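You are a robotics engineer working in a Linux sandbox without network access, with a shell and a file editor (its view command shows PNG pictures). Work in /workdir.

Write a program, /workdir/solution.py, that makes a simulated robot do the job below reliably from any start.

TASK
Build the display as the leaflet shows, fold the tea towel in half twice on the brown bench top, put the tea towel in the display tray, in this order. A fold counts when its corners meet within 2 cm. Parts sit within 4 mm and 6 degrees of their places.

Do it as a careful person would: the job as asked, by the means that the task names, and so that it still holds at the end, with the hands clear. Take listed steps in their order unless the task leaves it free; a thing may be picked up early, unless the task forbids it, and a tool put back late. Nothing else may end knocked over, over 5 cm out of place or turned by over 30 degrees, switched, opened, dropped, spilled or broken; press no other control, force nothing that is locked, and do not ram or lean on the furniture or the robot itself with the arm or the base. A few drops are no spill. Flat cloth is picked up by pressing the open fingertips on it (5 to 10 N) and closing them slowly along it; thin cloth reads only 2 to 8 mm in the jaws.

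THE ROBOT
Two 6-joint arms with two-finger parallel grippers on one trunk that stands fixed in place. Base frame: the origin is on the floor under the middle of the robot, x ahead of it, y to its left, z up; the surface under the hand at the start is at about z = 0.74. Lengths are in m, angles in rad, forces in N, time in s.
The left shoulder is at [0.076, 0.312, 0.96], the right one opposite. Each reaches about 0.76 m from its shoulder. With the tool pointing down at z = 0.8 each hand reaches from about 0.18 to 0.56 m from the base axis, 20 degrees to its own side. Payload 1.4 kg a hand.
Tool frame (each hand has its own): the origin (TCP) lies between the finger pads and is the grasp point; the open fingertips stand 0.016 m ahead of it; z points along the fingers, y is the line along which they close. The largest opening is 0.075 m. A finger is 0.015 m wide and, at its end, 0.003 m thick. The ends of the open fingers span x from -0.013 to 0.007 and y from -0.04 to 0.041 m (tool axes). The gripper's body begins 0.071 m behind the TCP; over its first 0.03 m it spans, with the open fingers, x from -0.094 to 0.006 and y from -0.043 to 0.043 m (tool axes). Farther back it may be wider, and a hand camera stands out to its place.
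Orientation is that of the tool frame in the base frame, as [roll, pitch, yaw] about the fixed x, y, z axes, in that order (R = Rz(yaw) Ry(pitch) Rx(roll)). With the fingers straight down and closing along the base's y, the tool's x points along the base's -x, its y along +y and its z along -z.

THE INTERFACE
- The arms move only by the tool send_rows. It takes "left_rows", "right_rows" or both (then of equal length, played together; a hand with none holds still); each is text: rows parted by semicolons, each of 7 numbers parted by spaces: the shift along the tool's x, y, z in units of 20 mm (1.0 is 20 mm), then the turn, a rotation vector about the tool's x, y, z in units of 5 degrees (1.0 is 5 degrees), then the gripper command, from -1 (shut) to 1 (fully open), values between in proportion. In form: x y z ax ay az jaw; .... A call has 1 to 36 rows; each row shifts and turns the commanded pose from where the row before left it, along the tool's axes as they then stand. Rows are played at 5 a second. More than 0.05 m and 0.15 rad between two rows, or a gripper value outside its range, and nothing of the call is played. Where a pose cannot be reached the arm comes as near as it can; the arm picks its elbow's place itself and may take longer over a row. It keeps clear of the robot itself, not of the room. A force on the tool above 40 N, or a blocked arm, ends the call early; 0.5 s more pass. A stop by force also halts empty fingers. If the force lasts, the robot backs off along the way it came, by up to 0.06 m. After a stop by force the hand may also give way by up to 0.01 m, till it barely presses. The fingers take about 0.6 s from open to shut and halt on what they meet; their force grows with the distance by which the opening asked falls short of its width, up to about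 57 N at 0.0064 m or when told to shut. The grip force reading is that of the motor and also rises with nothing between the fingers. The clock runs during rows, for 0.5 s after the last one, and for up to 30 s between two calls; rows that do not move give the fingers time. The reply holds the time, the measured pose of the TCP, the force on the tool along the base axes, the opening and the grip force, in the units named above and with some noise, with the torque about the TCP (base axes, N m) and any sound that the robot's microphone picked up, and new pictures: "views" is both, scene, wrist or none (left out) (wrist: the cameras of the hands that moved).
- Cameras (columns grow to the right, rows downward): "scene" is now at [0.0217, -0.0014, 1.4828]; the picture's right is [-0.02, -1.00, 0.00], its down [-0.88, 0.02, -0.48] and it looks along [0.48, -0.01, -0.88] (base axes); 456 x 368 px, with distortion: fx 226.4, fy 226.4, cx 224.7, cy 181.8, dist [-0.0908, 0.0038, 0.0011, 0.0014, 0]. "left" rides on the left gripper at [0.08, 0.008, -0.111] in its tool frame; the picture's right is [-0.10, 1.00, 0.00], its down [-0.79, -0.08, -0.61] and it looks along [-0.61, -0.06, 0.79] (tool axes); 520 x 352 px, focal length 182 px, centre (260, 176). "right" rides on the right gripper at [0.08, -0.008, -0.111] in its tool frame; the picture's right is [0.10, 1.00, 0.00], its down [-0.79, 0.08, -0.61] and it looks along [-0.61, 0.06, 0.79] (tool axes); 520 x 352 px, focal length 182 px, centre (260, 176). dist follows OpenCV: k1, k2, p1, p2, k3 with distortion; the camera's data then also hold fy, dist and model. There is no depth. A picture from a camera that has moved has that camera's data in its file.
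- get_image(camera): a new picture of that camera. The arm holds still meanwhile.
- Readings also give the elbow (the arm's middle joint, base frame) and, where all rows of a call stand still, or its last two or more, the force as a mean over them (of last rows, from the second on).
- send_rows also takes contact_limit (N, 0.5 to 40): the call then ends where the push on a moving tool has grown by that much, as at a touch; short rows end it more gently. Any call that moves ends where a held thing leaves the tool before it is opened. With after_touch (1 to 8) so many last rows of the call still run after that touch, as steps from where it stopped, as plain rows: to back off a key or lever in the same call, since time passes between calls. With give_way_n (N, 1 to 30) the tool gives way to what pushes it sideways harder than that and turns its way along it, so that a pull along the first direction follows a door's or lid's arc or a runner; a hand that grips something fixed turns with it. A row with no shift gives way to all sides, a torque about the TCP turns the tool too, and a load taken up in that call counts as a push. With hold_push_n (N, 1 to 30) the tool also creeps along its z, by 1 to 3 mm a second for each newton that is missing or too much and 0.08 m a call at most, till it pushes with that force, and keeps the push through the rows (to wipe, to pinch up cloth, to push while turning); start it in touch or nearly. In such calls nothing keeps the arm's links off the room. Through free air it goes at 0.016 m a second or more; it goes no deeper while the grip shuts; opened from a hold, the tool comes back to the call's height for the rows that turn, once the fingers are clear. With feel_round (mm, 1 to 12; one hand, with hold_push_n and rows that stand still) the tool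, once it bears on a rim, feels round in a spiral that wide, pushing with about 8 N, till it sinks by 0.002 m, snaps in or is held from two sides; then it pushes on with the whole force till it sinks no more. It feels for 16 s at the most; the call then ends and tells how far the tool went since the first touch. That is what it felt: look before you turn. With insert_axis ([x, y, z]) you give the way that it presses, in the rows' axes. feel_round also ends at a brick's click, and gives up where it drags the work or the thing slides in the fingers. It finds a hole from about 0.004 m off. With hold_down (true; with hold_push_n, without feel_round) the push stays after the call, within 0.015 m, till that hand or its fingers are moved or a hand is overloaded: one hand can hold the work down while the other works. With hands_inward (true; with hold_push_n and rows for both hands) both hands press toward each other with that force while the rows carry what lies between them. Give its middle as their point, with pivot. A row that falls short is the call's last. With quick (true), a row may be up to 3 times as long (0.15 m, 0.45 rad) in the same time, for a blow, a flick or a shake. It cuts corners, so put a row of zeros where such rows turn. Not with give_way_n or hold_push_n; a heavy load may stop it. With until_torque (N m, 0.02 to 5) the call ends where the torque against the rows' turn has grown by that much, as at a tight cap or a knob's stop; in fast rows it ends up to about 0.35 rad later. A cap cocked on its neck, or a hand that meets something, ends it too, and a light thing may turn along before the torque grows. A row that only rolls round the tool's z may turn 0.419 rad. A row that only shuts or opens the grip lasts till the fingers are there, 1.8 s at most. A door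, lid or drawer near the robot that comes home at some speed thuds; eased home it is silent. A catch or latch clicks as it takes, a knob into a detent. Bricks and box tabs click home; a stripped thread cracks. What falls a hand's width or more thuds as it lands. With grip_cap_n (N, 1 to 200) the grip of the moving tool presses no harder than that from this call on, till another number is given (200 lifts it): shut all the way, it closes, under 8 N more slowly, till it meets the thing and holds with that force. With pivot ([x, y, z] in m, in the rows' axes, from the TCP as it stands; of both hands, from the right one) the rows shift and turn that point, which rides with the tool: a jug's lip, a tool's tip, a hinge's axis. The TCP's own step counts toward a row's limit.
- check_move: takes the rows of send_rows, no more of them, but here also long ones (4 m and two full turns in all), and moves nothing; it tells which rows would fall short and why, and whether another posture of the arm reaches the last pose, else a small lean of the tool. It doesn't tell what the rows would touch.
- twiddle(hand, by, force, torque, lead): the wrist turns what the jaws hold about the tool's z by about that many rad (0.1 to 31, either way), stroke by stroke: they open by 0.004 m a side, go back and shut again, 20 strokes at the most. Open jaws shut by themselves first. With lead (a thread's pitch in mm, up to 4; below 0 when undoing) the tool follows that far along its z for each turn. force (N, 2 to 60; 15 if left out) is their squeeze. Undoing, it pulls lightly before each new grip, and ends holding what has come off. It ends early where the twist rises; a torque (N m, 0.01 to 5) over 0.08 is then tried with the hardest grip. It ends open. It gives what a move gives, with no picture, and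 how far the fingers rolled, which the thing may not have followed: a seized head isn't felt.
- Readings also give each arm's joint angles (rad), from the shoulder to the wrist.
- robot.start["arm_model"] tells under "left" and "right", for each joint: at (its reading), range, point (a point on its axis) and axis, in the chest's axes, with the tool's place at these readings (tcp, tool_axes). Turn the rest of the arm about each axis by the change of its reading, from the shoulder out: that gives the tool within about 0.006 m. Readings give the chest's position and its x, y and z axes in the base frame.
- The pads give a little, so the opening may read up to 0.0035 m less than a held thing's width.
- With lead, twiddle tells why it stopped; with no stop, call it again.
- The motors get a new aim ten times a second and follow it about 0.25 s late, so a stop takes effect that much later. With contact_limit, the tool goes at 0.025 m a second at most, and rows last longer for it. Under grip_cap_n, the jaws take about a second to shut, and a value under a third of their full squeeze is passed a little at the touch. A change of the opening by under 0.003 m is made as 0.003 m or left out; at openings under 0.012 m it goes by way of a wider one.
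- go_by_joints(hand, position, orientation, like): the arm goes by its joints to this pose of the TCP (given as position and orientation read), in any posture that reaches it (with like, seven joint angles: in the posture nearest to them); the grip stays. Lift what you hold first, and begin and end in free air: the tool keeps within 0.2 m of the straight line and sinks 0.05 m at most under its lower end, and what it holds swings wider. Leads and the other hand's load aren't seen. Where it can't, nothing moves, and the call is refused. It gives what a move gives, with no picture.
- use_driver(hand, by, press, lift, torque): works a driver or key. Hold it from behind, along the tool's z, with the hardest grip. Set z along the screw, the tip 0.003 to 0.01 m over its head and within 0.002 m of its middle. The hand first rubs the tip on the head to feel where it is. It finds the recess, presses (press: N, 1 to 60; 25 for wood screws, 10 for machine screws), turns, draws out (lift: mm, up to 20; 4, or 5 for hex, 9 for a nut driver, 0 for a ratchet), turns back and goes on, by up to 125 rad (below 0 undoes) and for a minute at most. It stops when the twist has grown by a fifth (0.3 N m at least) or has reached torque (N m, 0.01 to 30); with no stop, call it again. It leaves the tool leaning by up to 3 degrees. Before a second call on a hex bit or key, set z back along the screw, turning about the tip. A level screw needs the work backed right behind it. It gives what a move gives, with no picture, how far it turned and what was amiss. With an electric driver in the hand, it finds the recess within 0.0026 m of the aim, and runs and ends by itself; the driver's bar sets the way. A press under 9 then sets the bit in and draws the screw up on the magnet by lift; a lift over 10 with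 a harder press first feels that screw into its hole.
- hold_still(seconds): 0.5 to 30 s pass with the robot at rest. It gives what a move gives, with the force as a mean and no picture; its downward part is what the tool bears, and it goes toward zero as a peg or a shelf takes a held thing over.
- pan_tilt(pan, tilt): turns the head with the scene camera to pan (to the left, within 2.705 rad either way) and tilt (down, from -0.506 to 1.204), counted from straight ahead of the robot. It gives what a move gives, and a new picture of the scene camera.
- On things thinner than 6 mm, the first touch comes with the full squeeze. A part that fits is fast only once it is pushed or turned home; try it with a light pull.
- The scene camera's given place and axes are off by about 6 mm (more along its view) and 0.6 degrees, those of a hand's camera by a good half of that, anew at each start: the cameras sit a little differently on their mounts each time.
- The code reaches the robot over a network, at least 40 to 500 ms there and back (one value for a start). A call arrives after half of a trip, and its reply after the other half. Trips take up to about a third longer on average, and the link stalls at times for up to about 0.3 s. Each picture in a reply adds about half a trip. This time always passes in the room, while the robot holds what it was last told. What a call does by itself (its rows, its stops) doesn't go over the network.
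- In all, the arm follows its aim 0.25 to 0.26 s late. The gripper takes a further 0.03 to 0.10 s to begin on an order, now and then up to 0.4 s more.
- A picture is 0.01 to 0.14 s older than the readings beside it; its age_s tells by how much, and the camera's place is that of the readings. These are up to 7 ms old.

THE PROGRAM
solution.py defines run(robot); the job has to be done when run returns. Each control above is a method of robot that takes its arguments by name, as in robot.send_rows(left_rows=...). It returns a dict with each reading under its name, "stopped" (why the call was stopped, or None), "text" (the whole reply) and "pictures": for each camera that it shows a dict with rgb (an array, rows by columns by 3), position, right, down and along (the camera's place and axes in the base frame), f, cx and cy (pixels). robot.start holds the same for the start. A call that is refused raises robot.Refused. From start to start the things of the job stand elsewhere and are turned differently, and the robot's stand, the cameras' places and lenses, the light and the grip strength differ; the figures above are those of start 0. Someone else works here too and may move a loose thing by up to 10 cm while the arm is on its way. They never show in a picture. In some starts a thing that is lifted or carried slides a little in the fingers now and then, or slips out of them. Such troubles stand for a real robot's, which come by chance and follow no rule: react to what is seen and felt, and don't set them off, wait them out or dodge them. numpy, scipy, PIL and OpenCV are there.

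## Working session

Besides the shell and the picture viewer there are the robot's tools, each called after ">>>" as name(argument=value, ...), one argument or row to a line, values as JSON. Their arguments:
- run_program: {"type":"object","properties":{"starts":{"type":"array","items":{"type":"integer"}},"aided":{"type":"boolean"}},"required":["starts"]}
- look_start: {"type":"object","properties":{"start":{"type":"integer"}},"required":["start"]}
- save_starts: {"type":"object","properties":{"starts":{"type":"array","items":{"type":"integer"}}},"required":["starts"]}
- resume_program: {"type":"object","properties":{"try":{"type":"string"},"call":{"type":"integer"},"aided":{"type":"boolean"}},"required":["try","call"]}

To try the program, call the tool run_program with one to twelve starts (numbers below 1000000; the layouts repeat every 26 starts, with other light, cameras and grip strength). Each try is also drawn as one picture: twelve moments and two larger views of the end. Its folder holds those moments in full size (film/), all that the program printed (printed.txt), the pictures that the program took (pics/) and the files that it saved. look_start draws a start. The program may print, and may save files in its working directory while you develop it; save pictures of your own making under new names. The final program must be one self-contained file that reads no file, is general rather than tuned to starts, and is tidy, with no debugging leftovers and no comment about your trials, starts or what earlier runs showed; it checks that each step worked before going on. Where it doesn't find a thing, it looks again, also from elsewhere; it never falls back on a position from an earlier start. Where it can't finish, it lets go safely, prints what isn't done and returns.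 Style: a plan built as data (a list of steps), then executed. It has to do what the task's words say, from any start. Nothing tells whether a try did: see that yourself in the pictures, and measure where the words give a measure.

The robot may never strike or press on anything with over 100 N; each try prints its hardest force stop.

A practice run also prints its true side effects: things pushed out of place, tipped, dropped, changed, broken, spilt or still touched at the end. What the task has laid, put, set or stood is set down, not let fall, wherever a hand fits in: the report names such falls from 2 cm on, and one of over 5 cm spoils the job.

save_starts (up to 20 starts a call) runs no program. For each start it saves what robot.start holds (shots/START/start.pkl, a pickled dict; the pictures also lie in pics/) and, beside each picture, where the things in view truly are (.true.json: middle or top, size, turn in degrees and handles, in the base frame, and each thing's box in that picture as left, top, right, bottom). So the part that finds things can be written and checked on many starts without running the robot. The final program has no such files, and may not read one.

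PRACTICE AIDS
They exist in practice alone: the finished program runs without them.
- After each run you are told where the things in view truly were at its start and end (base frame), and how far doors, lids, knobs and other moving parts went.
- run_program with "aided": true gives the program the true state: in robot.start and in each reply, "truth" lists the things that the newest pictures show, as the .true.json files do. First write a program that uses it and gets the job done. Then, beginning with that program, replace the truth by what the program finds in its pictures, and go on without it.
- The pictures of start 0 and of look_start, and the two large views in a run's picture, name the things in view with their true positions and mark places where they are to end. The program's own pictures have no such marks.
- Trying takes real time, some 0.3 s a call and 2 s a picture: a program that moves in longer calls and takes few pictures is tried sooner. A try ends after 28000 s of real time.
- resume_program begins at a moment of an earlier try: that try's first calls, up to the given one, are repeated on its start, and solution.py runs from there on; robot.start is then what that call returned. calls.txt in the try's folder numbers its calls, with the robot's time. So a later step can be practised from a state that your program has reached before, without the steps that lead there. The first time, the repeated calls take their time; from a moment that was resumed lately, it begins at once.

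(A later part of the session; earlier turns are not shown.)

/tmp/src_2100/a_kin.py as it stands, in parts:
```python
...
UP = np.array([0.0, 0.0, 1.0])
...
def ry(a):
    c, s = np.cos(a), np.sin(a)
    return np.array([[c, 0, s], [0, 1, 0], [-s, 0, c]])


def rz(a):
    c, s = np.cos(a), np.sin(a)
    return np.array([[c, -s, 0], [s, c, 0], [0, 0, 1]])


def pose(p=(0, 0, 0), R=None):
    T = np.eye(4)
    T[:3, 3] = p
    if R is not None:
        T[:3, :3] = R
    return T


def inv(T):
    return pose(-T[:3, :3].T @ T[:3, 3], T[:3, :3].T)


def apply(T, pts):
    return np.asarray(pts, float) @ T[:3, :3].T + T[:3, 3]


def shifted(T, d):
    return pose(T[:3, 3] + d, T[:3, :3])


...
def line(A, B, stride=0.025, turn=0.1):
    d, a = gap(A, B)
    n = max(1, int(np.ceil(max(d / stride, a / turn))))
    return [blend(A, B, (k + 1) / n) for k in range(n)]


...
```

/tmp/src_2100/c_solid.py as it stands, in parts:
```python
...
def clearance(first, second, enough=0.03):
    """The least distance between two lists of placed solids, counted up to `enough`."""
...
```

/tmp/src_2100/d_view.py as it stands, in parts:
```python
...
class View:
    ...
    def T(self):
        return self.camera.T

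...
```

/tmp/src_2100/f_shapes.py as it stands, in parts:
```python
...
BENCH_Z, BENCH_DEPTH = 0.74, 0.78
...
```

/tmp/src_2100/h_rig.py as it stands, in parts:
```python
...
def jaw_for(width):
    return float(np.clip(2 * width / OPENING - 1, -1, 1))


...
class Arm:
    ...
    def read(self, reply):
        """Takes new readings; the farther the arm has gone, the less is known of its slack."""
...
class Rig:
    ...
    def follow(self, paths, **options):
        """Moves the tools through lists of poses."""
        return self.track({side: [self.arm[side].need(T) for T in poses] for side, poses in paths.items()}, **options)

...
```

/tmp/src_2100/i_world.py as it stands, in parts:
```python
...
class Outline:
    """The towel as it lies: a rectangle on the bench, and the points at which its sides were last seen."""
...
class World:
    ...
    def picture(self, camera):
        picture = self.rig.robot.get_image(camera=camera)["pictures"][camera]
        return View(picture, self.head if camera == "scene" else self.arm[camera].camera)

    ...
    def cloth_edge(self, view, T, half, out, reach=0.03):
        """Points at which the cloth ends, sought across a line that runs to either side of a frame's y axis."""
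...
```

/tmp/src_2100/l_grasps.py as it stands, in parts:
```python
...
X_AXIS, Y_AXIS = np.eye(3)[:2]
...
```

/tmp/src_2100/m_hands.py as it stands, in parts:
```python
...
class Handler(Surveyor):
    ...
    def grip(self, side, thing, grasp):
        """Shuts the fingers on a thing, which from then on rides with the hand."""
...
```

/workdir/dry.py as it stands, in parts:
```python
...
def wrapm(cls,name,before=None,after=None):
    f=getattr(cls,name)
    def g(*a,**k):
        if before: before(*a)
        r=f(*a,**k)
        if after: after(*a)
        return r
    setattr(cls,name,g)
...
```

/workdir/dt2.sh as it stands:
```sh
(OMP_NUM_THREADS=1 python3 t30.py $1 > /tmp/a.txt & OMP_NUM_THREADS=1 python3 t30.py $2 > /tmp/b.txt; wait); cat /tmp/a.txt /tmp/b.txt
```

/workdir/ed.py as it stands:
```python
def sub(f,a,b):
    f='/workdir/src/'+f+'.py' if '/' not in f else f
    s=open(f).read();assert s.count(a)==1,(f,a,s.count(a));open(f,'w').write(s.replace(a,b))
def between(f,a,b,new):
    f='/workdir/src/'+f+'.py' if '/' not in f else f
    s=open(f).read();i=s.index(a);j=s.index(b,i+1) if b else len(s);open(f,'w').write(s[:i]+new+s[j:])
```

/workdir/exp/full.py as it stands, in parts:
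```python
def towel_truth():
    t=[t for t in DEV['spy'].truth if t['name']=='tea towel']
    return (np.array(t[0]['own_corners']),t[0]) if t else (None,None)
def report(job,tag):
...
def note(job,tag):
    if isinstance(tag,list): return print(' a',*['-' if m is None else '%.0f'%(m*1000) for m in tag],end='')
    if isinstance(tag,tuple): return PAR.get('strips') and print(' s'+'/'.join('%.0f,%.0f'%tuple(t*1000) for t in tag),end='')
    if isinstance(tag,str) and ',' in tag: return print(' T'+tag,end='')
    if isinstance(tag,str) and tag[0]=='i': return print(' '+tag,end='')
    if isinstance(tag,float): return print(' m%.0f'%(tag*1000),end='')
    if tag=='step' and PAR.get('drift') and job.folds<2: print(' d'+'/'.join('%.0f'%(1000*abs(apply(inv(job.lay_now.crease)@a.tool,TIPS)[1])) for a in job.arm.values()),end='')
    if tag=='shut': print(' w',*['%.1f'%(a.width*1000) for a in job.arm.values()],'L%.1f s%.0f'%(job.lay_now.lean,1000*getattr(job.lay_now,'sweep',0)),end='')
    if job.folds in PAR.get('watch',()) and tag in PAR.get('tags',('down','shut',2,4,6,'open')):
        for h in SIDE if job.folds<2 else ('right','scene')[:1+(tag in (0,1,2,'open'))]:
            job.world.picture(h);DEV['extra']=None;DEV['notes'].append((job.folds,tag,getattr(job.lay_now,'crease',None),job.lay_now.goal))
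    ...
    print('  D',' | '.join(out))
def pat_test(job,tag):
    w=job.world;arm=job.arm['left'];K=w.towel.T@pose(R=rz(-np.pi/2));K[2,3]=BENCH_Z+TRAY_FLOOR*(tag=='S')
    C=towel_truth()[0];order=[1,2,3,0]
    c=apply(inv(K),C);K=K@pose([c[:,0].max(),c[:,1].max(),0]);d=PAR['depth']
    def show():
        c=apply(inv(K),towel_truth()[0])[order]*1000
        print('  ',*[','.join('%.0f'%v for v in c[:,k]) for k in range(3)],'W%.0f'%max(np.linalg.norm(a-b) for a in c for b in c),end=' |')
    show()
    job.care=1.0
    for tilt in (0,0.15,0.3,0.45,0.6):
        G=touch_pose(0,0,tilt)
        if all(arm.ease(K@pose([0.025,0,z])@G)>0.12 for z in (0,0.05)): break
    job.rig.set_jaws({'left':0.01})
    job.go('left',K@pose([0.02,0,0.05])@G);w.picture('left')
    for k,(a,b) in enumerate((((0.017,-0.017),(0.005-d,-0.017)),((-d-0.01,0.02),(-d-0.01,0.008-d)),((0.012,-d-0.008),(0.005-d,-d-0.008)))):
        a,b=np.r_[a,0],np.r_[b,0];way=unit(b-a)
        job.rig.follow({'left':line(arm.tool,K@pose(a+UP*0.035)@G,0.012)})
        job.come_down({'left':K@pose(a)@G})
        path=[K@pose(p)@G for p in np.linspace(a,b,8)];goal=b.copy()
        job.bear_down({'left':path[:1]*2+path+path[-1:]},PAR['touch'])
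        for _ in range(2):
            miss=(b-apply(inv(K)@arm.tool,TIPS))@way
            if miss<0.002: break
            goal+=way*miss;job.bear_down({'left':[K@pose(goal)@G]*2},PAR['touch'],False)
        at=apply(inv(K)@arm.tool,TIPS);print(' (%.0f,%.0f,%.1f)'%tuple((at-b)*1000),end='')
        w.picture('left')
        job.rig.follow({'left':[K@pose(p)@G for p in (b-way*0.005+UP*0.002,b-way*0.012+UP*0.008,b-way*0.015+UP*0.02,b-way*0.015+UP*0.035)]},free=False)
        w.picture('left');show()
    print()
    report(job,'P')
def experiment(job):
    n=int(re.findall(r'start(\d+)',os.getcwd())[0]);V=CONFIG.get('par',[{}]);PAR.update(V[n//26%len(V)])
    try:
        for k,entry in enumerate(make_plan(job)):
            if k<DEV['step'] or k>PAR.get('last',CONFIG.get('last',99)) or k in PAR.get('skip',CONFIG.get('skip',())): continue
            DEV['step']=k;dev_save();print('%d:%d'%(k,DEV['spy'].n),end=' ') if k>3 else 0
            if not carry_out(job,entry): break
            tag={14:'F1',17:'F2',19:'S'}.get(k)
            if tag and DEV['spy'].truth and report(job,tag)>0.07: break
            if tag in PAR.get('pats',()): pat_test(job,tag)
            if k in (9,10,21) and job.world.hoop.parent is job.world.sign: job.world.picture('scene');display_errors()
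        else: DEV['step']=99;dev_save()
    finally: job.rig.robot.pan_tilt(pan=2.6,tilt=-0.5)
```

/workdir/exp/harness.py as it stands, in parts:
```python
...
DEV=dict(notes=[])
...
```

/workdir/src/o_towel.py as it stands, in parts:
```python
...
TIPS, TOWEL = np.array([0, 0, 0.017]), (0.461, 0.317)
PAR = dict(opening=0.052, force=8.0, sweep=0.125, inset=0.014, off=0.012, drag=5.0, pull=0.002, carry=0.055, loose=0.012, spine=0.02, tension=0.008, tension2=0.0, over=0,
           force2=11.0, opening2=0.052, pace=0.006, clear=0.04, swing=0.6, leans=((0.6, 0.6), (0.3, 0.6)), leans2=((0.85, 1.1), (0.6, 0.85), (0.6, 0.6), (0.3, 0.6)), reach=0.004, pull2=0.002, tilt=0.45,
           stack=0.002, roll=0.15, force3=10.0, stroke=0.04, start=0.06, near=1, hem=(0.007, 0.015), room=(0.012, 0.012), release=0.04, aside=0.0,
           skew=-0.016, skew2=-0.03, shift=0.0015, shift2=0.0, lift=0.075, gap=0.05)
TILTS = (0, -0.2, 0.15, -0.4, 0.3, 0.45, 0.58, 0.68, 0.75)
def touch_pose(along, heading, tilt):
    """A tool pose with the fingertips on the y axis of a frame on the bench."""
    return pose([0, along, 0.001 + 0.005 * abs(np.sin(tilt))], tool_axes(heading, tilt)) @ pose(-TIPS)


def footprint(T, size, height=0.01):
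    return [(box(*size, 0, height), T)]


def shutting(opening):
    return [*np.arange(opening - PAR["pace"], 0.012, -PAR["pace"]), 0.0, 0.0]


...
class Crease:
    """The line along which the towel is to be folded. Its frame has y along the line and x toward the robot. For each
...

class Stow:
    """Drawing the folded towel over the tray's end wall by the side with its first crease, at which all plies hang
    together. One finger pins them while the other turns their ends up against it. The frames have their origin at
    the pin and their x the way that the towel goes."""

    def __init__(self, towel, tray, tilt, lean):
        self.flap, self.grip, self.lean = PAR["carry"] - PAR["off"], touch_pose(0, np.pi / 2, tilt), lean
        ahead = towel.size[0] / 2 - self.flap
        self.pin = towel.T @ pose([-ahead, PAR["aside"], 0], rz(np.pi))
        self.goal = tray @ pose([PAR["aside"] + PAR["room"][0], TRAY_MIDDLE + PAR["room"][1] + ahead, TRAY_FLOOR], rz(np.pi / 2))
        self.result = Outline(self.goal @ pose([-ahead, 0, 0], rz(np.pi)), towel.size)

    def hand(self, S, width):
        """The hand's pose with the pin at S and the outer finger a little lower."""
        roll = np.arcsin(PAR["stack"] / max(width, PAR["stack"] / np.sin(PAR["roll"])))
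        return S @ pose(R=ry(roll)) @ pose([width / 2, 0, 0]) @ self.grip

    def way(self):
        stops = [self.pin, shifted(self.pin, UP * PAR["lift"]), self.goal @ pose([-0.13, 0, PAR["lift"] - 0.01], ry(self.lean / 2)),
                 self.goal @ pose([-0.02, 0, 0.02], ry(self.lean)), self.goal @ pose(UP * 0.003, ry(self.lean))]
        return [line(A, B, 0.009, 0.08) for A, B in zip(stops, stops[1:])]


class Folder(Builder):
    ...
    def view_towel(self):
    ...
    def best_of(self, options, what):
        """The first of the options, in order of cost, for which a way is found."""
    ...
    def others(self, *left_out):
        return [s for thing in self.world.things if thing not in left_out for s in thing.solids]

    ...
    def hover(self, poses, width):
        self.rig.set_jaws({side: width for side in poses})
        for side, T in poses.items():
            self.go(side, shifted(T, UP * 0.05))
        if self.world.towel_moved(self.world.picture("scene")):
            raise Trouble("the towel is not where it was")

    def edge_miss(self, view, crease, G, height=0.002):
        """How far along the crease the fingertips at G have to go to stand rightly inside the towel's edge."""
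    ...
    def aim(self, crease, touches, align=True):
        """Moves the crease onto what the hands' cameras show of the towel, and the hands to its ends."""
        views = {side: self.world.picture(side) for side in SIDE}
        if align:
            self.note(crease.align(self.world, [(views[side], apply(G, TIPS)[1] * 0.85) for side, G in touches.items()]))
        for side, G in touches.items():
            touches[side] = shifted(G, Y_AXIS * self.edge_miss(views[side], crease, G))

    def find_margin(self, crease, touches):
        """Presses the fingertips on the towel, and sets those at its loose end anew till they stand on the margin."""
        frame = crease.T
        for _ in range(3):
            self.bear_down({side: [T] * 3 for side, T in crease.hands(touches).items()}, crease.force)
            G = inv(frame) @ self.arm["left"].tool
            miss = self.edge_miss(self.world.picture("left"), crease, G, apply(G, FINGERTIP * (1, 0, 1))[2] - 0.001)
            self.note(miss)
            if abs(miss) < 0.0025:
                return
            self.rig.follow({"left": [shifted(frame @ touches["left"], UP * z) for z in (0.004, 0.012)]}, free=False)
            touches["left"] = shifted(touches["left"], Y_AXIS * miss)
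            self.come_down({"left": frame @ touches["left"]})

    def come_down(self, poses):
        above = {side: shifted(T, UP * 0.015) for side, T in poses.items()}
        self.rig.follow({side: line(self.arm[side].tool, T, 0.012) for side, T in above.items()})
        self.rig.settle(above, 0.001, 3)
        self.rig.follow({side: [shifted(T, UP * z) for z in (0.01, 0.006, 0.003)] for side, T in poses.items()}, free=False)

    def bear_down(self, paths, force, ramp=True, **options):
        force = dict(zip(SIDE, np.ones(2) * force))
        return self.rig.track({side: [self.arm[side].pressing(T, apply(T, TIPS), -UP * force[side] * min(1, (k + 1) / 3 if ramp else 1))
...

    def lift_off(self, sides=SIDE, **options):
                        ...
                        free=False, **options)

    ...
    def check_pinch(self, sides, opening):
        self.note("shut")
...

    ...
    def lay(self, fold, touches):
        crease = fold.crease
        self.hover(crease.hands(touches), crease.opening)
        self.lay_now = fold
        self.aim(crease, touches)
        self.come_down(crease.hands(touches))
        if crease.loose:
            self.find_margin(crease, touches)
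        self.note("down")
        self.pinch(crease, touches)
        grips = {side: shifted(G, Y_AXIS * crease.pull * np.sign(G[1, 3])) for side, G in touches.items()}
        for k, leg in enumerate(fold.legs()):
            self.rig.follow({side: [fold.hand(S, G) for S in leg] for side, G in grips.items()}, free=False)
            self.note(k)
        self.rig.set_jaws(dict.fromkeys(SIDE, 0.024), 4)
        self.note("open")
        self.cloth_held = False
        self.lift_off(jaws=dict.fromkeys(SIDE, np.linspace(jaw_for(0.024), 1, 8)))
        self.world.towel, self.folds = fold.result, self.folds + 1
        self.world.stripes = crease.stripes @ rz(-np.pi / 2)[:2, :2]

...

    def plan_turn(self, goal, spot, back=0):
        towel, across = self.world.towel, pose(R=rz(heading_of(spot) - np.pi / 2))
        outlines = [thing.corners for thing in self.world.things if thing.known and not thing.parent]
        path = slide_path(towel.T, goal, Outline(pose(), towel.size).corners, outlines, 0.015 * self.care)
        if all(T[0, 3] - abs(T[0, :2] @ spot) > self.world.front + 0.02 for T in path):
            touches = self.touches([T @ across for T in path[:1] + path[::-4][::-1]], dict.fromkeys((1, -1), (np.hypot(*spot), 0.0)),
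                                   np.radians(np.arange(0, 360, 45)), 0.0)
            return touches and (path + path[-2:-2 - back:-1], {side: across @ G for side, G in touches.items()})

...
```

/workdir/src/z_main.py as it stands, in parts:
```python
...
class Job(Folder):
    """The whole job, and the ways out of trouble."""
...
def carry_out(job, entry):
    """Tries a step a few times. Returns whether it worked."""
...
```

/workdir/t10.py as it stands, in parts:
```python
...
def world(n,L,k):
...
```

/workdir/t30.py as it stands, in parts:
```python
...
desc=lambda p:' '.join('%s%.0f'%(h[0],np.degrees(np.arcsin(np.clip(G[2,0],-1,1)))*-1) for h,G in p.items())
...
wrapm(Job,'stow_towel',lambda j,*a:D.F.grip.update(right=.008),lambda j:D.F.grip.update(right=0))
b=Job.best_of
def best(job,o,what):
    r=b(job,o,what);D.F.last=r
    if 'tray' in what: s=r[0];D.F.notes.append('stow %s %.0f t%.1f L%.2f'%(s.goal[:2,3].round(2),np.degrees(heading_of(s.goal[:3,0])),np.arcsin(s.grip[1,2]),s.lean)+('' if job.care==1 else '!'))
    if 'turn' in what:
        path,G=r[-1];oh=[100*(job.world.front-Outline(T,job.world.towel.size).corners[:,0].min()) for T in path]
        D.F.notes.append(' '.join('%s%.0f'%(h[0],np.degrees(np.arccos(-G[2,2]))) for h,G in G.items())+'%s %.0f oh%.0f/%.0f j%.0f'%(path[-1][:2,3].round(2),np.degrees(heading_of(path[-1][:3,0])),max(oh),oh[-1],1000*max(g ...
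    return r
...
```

View /workdir/v/a.png

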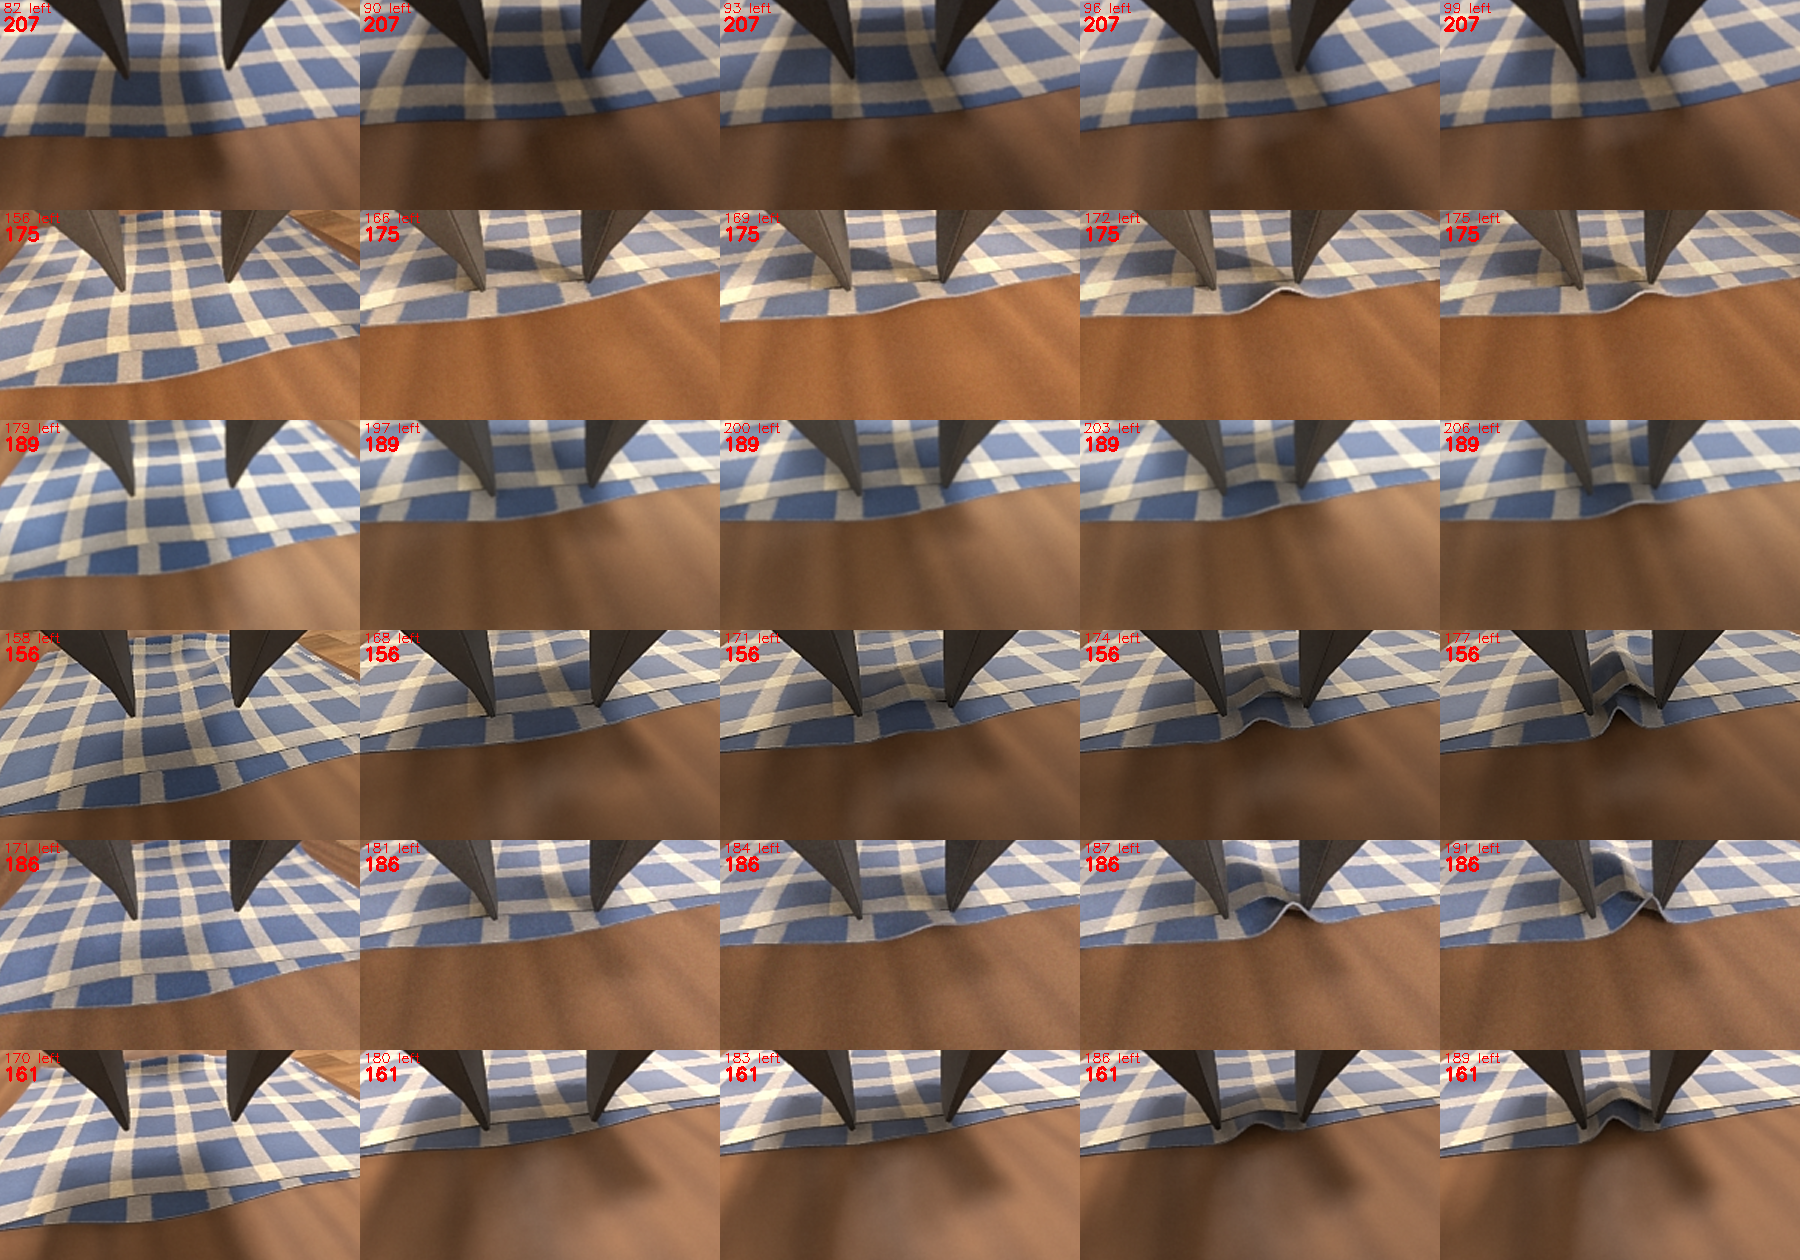

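```bash
cd /workdir && python3 - <<'E'
from ed import *
sub('o_towel','class Stow:','''class Hem:
    """Lifting the doubled towel by its near end, laying the other end down toward the robot and bringing the held one
    back onto it. The frames have their origin where the inner fingers pin the cloth, and their x toward the robot."""

    def __init__(self, crease, goal, lean):
        self.flap, self.opening, self.width, self.lean = PAR["flap"], PAR["flap"] + PAR["off"], crease.width, lean
        self.T, self.goal = crease.T @ pose([crease.depth - self.flap, 0, 0]), goal
        self.insets, self.loose, self.depth = {-1: PAR["corner"][0], 1: PAR["corner"][1]}, 0, crease.depth

    @property
    def ends(self):
        return {end: (self.width / 2 - inset - 0.004, 0.0) for end, inset in self.insets.items()}

    @property
    def ground(self):
        return footprint(self.goal @ pose([self.flap - self.depth / 2 - 0.01, 0, 0]), (self.depth + 0.04, self.width), 0.15)

    @property
    def result(self):
        return Outline(self.goal @ pose([self.flap - self.depth / 2, 0, 0], rz(-np.pi / 2)), (self.width, self.depth))

    def legs(self):
        tail, half = 2 * self.depth - self.flap, self.depth - self.flap
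        stops = [(self.T, 0.008), (shifted(self.T, UP * 0.04), 0.02),
                 *((self.goal @ pose([x, 0, z], ry(lean)), 0.012) for x, z, lean in (
                     (PAR["sweep2"], tail + 0.03, 0), (PAR["sweep2"], tail + 0.018, 0), (0, tail - 0.015, self.lean / 2),
                     (-half - 0.02, half, self.lean), (-0.04, 0.06, self.lean), (0, 0.008, 0)))]
        return [line(A, B, stride, 0.08) for (A, stride), (B, _) in zip(stops, stops[1:])]

    def frames(self):
        apart = pose([self.opening / 2, 0, 0])
        return [self.T @ apart] + [S for leg in self.legs() for S in leg[::-4][::-1]] + [self.goal @ apart]


class Stow:''')
sub('o_towel','''    def find_margin(self''','''    def level(self, frame, touches, width):
        """Rolls each hand till both its fingers bear alike, as felt by touching down with one and with the other."""
        felt = {side: [] for side in touches}
        for way in (1, -1):
            poses = {side: frame @ pose(R=ry(way * PAR["rock"])) @ G for side, G in touches.items()}
            self.come_down(poses)
            self.bear_down({side: [T] * 4 for side, T in poses.items()}, PAR["feel"])
            for side in touches:
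                tips = apply(inv(frame) @ self.arm[side].tool, TIPS + np.outer((1, -1), Y_AXIS * width / 2))
                felt[side].append(max(tips, key=lambda tip: way * tip[0])[2])
            self.rig.follow({side: [shifted(T, UP * z) for z in (0.005, 0.015)] for side, T in poses.items()}, free=False)
        for side, (near, far) in felt.items():
            self.note("i%.1f/%.1f" % (np.degrees((far - near) / width), (far + near) * 500))
            touches[side] = pose(R=ry((far - near) / width)) @ touches[side]

    def find_margin(self''')
sub('o_towel','''        self.aim(crease, touches)
        self.come_down''','''        self.aim(crease, touches)
        self.level(crease.T, touches, crease.opening)
        self.come_down''')
sub('o_towel','''    def plan_turn(self''','''    def aim_hem(self, hem, touches):
        """Moves each hand to its corner, as its camera shows it."""
        for side, G in touches.items():
            view = self.world.picture(side)
            G = shifted(G, Y_AXIS * self.edge_miss(view, hem, shifted(G, X_AXIS * 0)))
            y = apply(G, TIPS)[1]
            edge = self.world.cloth_edge(view, hem.T @ pose([0, y - np.sign(y) * 0.012, 0.003], rz(-np.pi / 2)), 0.015, hem.flap)
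            miss = np.median(apply(inv(hem.T), edge)[:, 0]) - hem.flap if len(edge) > 2 else 0.0
            self.note([miss])
            touches[side] = shifted(G, X_AXIS * miss)

    def flap_hands(self, S, touches, width, stack):
        """The hands' poses with the inner fingers at S and the outer ones lower by the cloth's thickness."""
        roll = np.arcsin(stack / max(width, stack / np.sin(PAR["roll"])))
        return {side: S @ pose(apply(G, TIPS), ry(roll)) @ pose(X_AXIS * width / 2 - apply(G, TIPS)) @ G for side, G in touches.items()}

    def take_flap(self, S, touches, opening, stack):
        """Pins the cloth with one finger while the other pushes its edge up against it."""
        for side, G in touches.items():
            spot = pose(apply(G, TIPS) * (1, 1, 0))
            touches[side] = spot, inv(spot) @ G
        turned = {side: spot @ pose(R=ry(stack / opening)) @ G for side, (spot, G) in touches.items()}
        self.level(S @ pose([opening / 2, 0, 0]), turned, opening)
        for side, (spot, G) in touches.items():
            R = turned[side][:3, :3] @ G[:3, :3].T
            touches[side] = spot @ pose(R=ry(PAR["bias"] - stack / opening) @ R) @ G
        self.come_down(self.flap_hands(S, touches, opening, stack))
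        self.bear_down({side: [T] * 4 for side, T in self.flap_hands(S, touches, opening, stack).items()}, PAR["force3"])
        self.note("down")
        for width in shutting(opening):
            paths = {side: [T] * 2 for side, T in self.flap_hands(S, touches, width, stack).items()}
            force = PAR["force3"] if width > opening - 0.045 else PAR["light"]
            any(self.bear_down(paths, force, False, jaws=dict.fromkeys(touches, [jaw_for(width)])) for _ in range(3))
            self.note("step")
        self.check_pinch(list(touches), opening)

    def drop_flap(self, S, touches, opening):
        widths = np.linspace(0.005, opening, 8)
        hands = [self.flap_hands(S, touches, width, 1e-4) for width in widths]
        self.rig.follow({side: [poses[side] for poses in hands] for side in touches},
                        jaws=dict.fromkeys(touches, list(map(jaw_for, widths))), free=False)
        self.note("open")
        self.cloth_held = False
        self.lift_off(list(touches))

    def plan_hem(self, hem):
        if clearance(hem.ground, self.others()) >= 0.02 * self.care:
            return self.touches(hem.frames(), hem.ends, [np.pi / 2], hem.opening)

    def fold_hem(self):
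        self.view_towel()
        towel, near = self.world.towel, max(0.36, self.world.front + 0.1)
        crease = Crease(towel, self.world.stripes, 1)
        crease.T = crease.T @ pose([towel.size[0] - TOWEL[1], 0, 0])
        options = [(abs(dx - 0.03) + 2 * abs(dy) - lean / 10, self.plan_hem, Hem(crease, pose([near + dx, dy, BENCH_Z], rz(np.pi)), lean))
                   for dx, dy, lean in product(np.arange(-1, 4) * 0.03, (0, -0.04, 0.04), (0.3, 0.5))]
        hem, touches = self.best_of(options, "fold the towel")
        self.lay_now = hem
        self.hover(self.flap_hands(hem.T, touches, hem.opening, 1e-4), hem.opening)
        self.aim_hem(hem, touches)
        self.take_flap(hem.T, touches, hem.opening, 0.003)
        fix = pose()
        for k, leg in enumerate(hem.legs()):
            if k == 6:
                fix = self.hem_fix(hem, touches)
            self.rig.follow({side: [fix @ S @ shifted(G, Y_AXIS * PAR["pull2"] * np.sign(G[1, 3])) for S in leg] for side, G in touches.items()}, free=False)
            self.note(k)
        self.drop_flap(fix @ leg[-1], touches, hem.opening)
        self.world.towel, self.folds = hem.result, self.folds + 1

    def hem_fix(self, hem, touches):
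        return pose()

    def plan_turn(self''')
sub('o_towel','skew=-0.016, skew2=-0.03,','rock=0.07, feel=6.0, flap=0.051, corner=(0.006, 0.012), sweep2=0.13, bias=0.01, light=4.0,\n           skew=-0.028, skew2=0.045,')
f='/workdir/exp/full.py'
between(f,'def pat_test','def experiment','''def corners_in(T): 
    return apply(inv(T),towel_truth()[0])*1000
def hem_fix(job,hem,touches):
    job.world.picture('scene');job.world.picture('left');c=corners_in(hem.goal);low=np.argsort(c[:,2])[:2]
    d=c[low].mean(0)-DEV['held'];d[2]=0;print(' fix%.0f,%.0f'%tuple(d[:2]),end='')
    return pose(hem.goal[:3,:3]@np.clip(d,-50,50)/1000)
Job.hem_fix=hem_fix
def clamp_test(job):
    job.care=1.0;job.view_towel();T=job.world.towel.T@pose(R=rz(np.pi/2));c=corners_in(T)/1000;flap=PAR['flap4'];op=flap+0.01
    S=T@pose([c[:,0].max()-flap,c[:,1].max()+0.011,0]);touches={'left':touch_pose(0,np.pi/2,0.0)}
    job.lay_now=Hem(Crease(job.world.towel,np.ones(2),1),S,0);job.lay_now.T=S;DEV['clamp']=1
    job.hover(job.flap_hands(S,touches,op,1e-4),op)
    job.take_flap(S,touches,op,0.005)
    stops=[S,shifted(S,UP*0.08),S@pose([0.02,-0.04,0.08]),S@pose([0.03,-0.06,0.008])]
    for k,(A,B) in enumerate(zip(stops,stops[1:])): job.rig.follow({'left':[F@touches['left'] for F in line(A,B,0.01)]},free=False);job.note(k)
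    job.drop_flap(stops[-1],touches,op);report(job,'C')
''')
sub(f,"if tag in PAR.get('pats',()): pat_test(job,tag)","if tag=='F2' and PAR.get('hemfold'):\n                clamp_test(job);break")
sub(f,"            if not carry_out(job,entry): break","            if k==17 and PAR.get('hemfold'): entry=('hem',job.fold_hem)\n            if k==16 and PAR.get('hemfold'): PAR['near']=-1\n            if not carry_out(job,entry): break")
sub(f,"    if tag=='shut':","""    hemming=isinstance(getattr(job,'lay_now',0),Hem)
    if hemming and tag in ('down','shut',0,2,3,4,5,6,'open') or hemming and tag=='step' and 0.02<job.arm['left'].width<0.05:
        job.world.picture('left')
        if tag in (0,'shut','open') and not DEV.get('clamp'): job.world.picture('right')
        if tag in (3,4): job.world.picture('scene')
        if tag=='down':
            c=corners_in(job.lay_now.T);DEV['held']=c[np.argsort(c[:,0])[2:]].mean(0)
        if tag==0: print(' z'+','.join('%.0f'%z for z in corners_in(job.lay_now.T)[:,2]),end='')
    if tag=='shut':""")
s=open('t30.py').read()
s=s.replace("b=Job.best_of","wrapm(Job,'take_flap',lambda j,*a:D.F.grip.update(left=.004,right=.004));wrapm(Job,'drop_flap',lambda j,*a:D.F.grip.update(left=0,right=0))\nif os.environ.get('HEM'): Job.fold=(lambda f:lambda j:j.fold_hem() if j.folds else f(j))(Job.fold)\nb=Job.best_of")
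s=s.replace("    if 'turn' in what:","    if isinstance(r[0],Hem): D.F.notes.append('hem %s->%s %s L%.1f'%(r[0].T[:2,3].round(2),r[0].goal[:2,3].round(2),desc(r[1]),r[0].lean)+('' if job.care==1 else '!'))\n    if 'turn' in what:")
open('t30.py','w').write(s)
E
HEM=1 P="near=-1" sh dt2.sh "1 4 7 3" "14 20 25 6" | cut -d'|' -f1,6-; grep -h "^calls" runs/054*/printed.txt runs/047*/printed.txt
```

```text
1 | l0 r26[0.44 0.  ] 180 oh5/1 j0 | -60,-40 | hem [0.38 0.  ]->[0.42 0.  ] l43 r33 L0.5 | d | stow [ 0.44 -0.4 ] -90 t0.0 L-0.30 4s
4 | l0 r26[0.43 0.  ] 180 oh0/-3 j1 | -60,-40 | hem [0.36 0.  ]->[0.39 0.  ] l33 r39 L0.5 | d | stow [ 0.41 -0.4 ] -90 t0.0 L-0.30 3s
7 | l0 r17[0.4 0. ] 180 oh4/-1 j1 | -60,-40 | hem [0.34 0.  ]->[0.39 0.  ] l39 r33 L0.5 | d | stow [ 0.41 -0.4 ] -90 t0.0 L-0.30 4s
3 | l0 r9[0.38 0.  ] 180 oh0/-3 j0 | -60,-40 | hem [0.31 0.  ]->[0.39 0.  ] l33 r43 L0.5 | d | stow [ 0.41 -0.4 ] -90 t0.0 L-0.30 4s
14 | l0 r17[0.43 0.  ] 180 oh0/-3 j1 | -60,-40 | hem [0.36 0.  ]->[0.39 0.  ] l33 r39 L0.5 | d | stow [ 0.41 -0.4 ] -90 t0.0 L-0.30 3s
20 | l0 r17[0.4 0. ] 180 oh4/-1 j1 | -60,-40 | hem [0.34 0.  ]->[0.39 0.  ] l39 r33 L0.5 | d | stow [ 0.41 -0.4 ] -90 t0.0 L-0.30 4s
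25 | l0 r26[0.44 0.  ] 180 oh5/1 j0 | -60,-40 | hem [0.38 0.  ]->[0.42 0.  ] l39 r43 L0.5 | d | stow [ 0.44 -0.4 ] -90 t0.0 L-0.30 3s
6 | l0 r0[0.38 0.  ] 180 oh0/-3 j0 | -60,-40 | hem [0.31 0.  ]->[0.39 0.  ] l39 r33 L0.5 | d | stow [ 0.41 -0.4 ] -90 t0.0 L-0.30 9s
calls 165 sim 338s real 215s cpu 4s
calls 229 sim 566s real 392s
```

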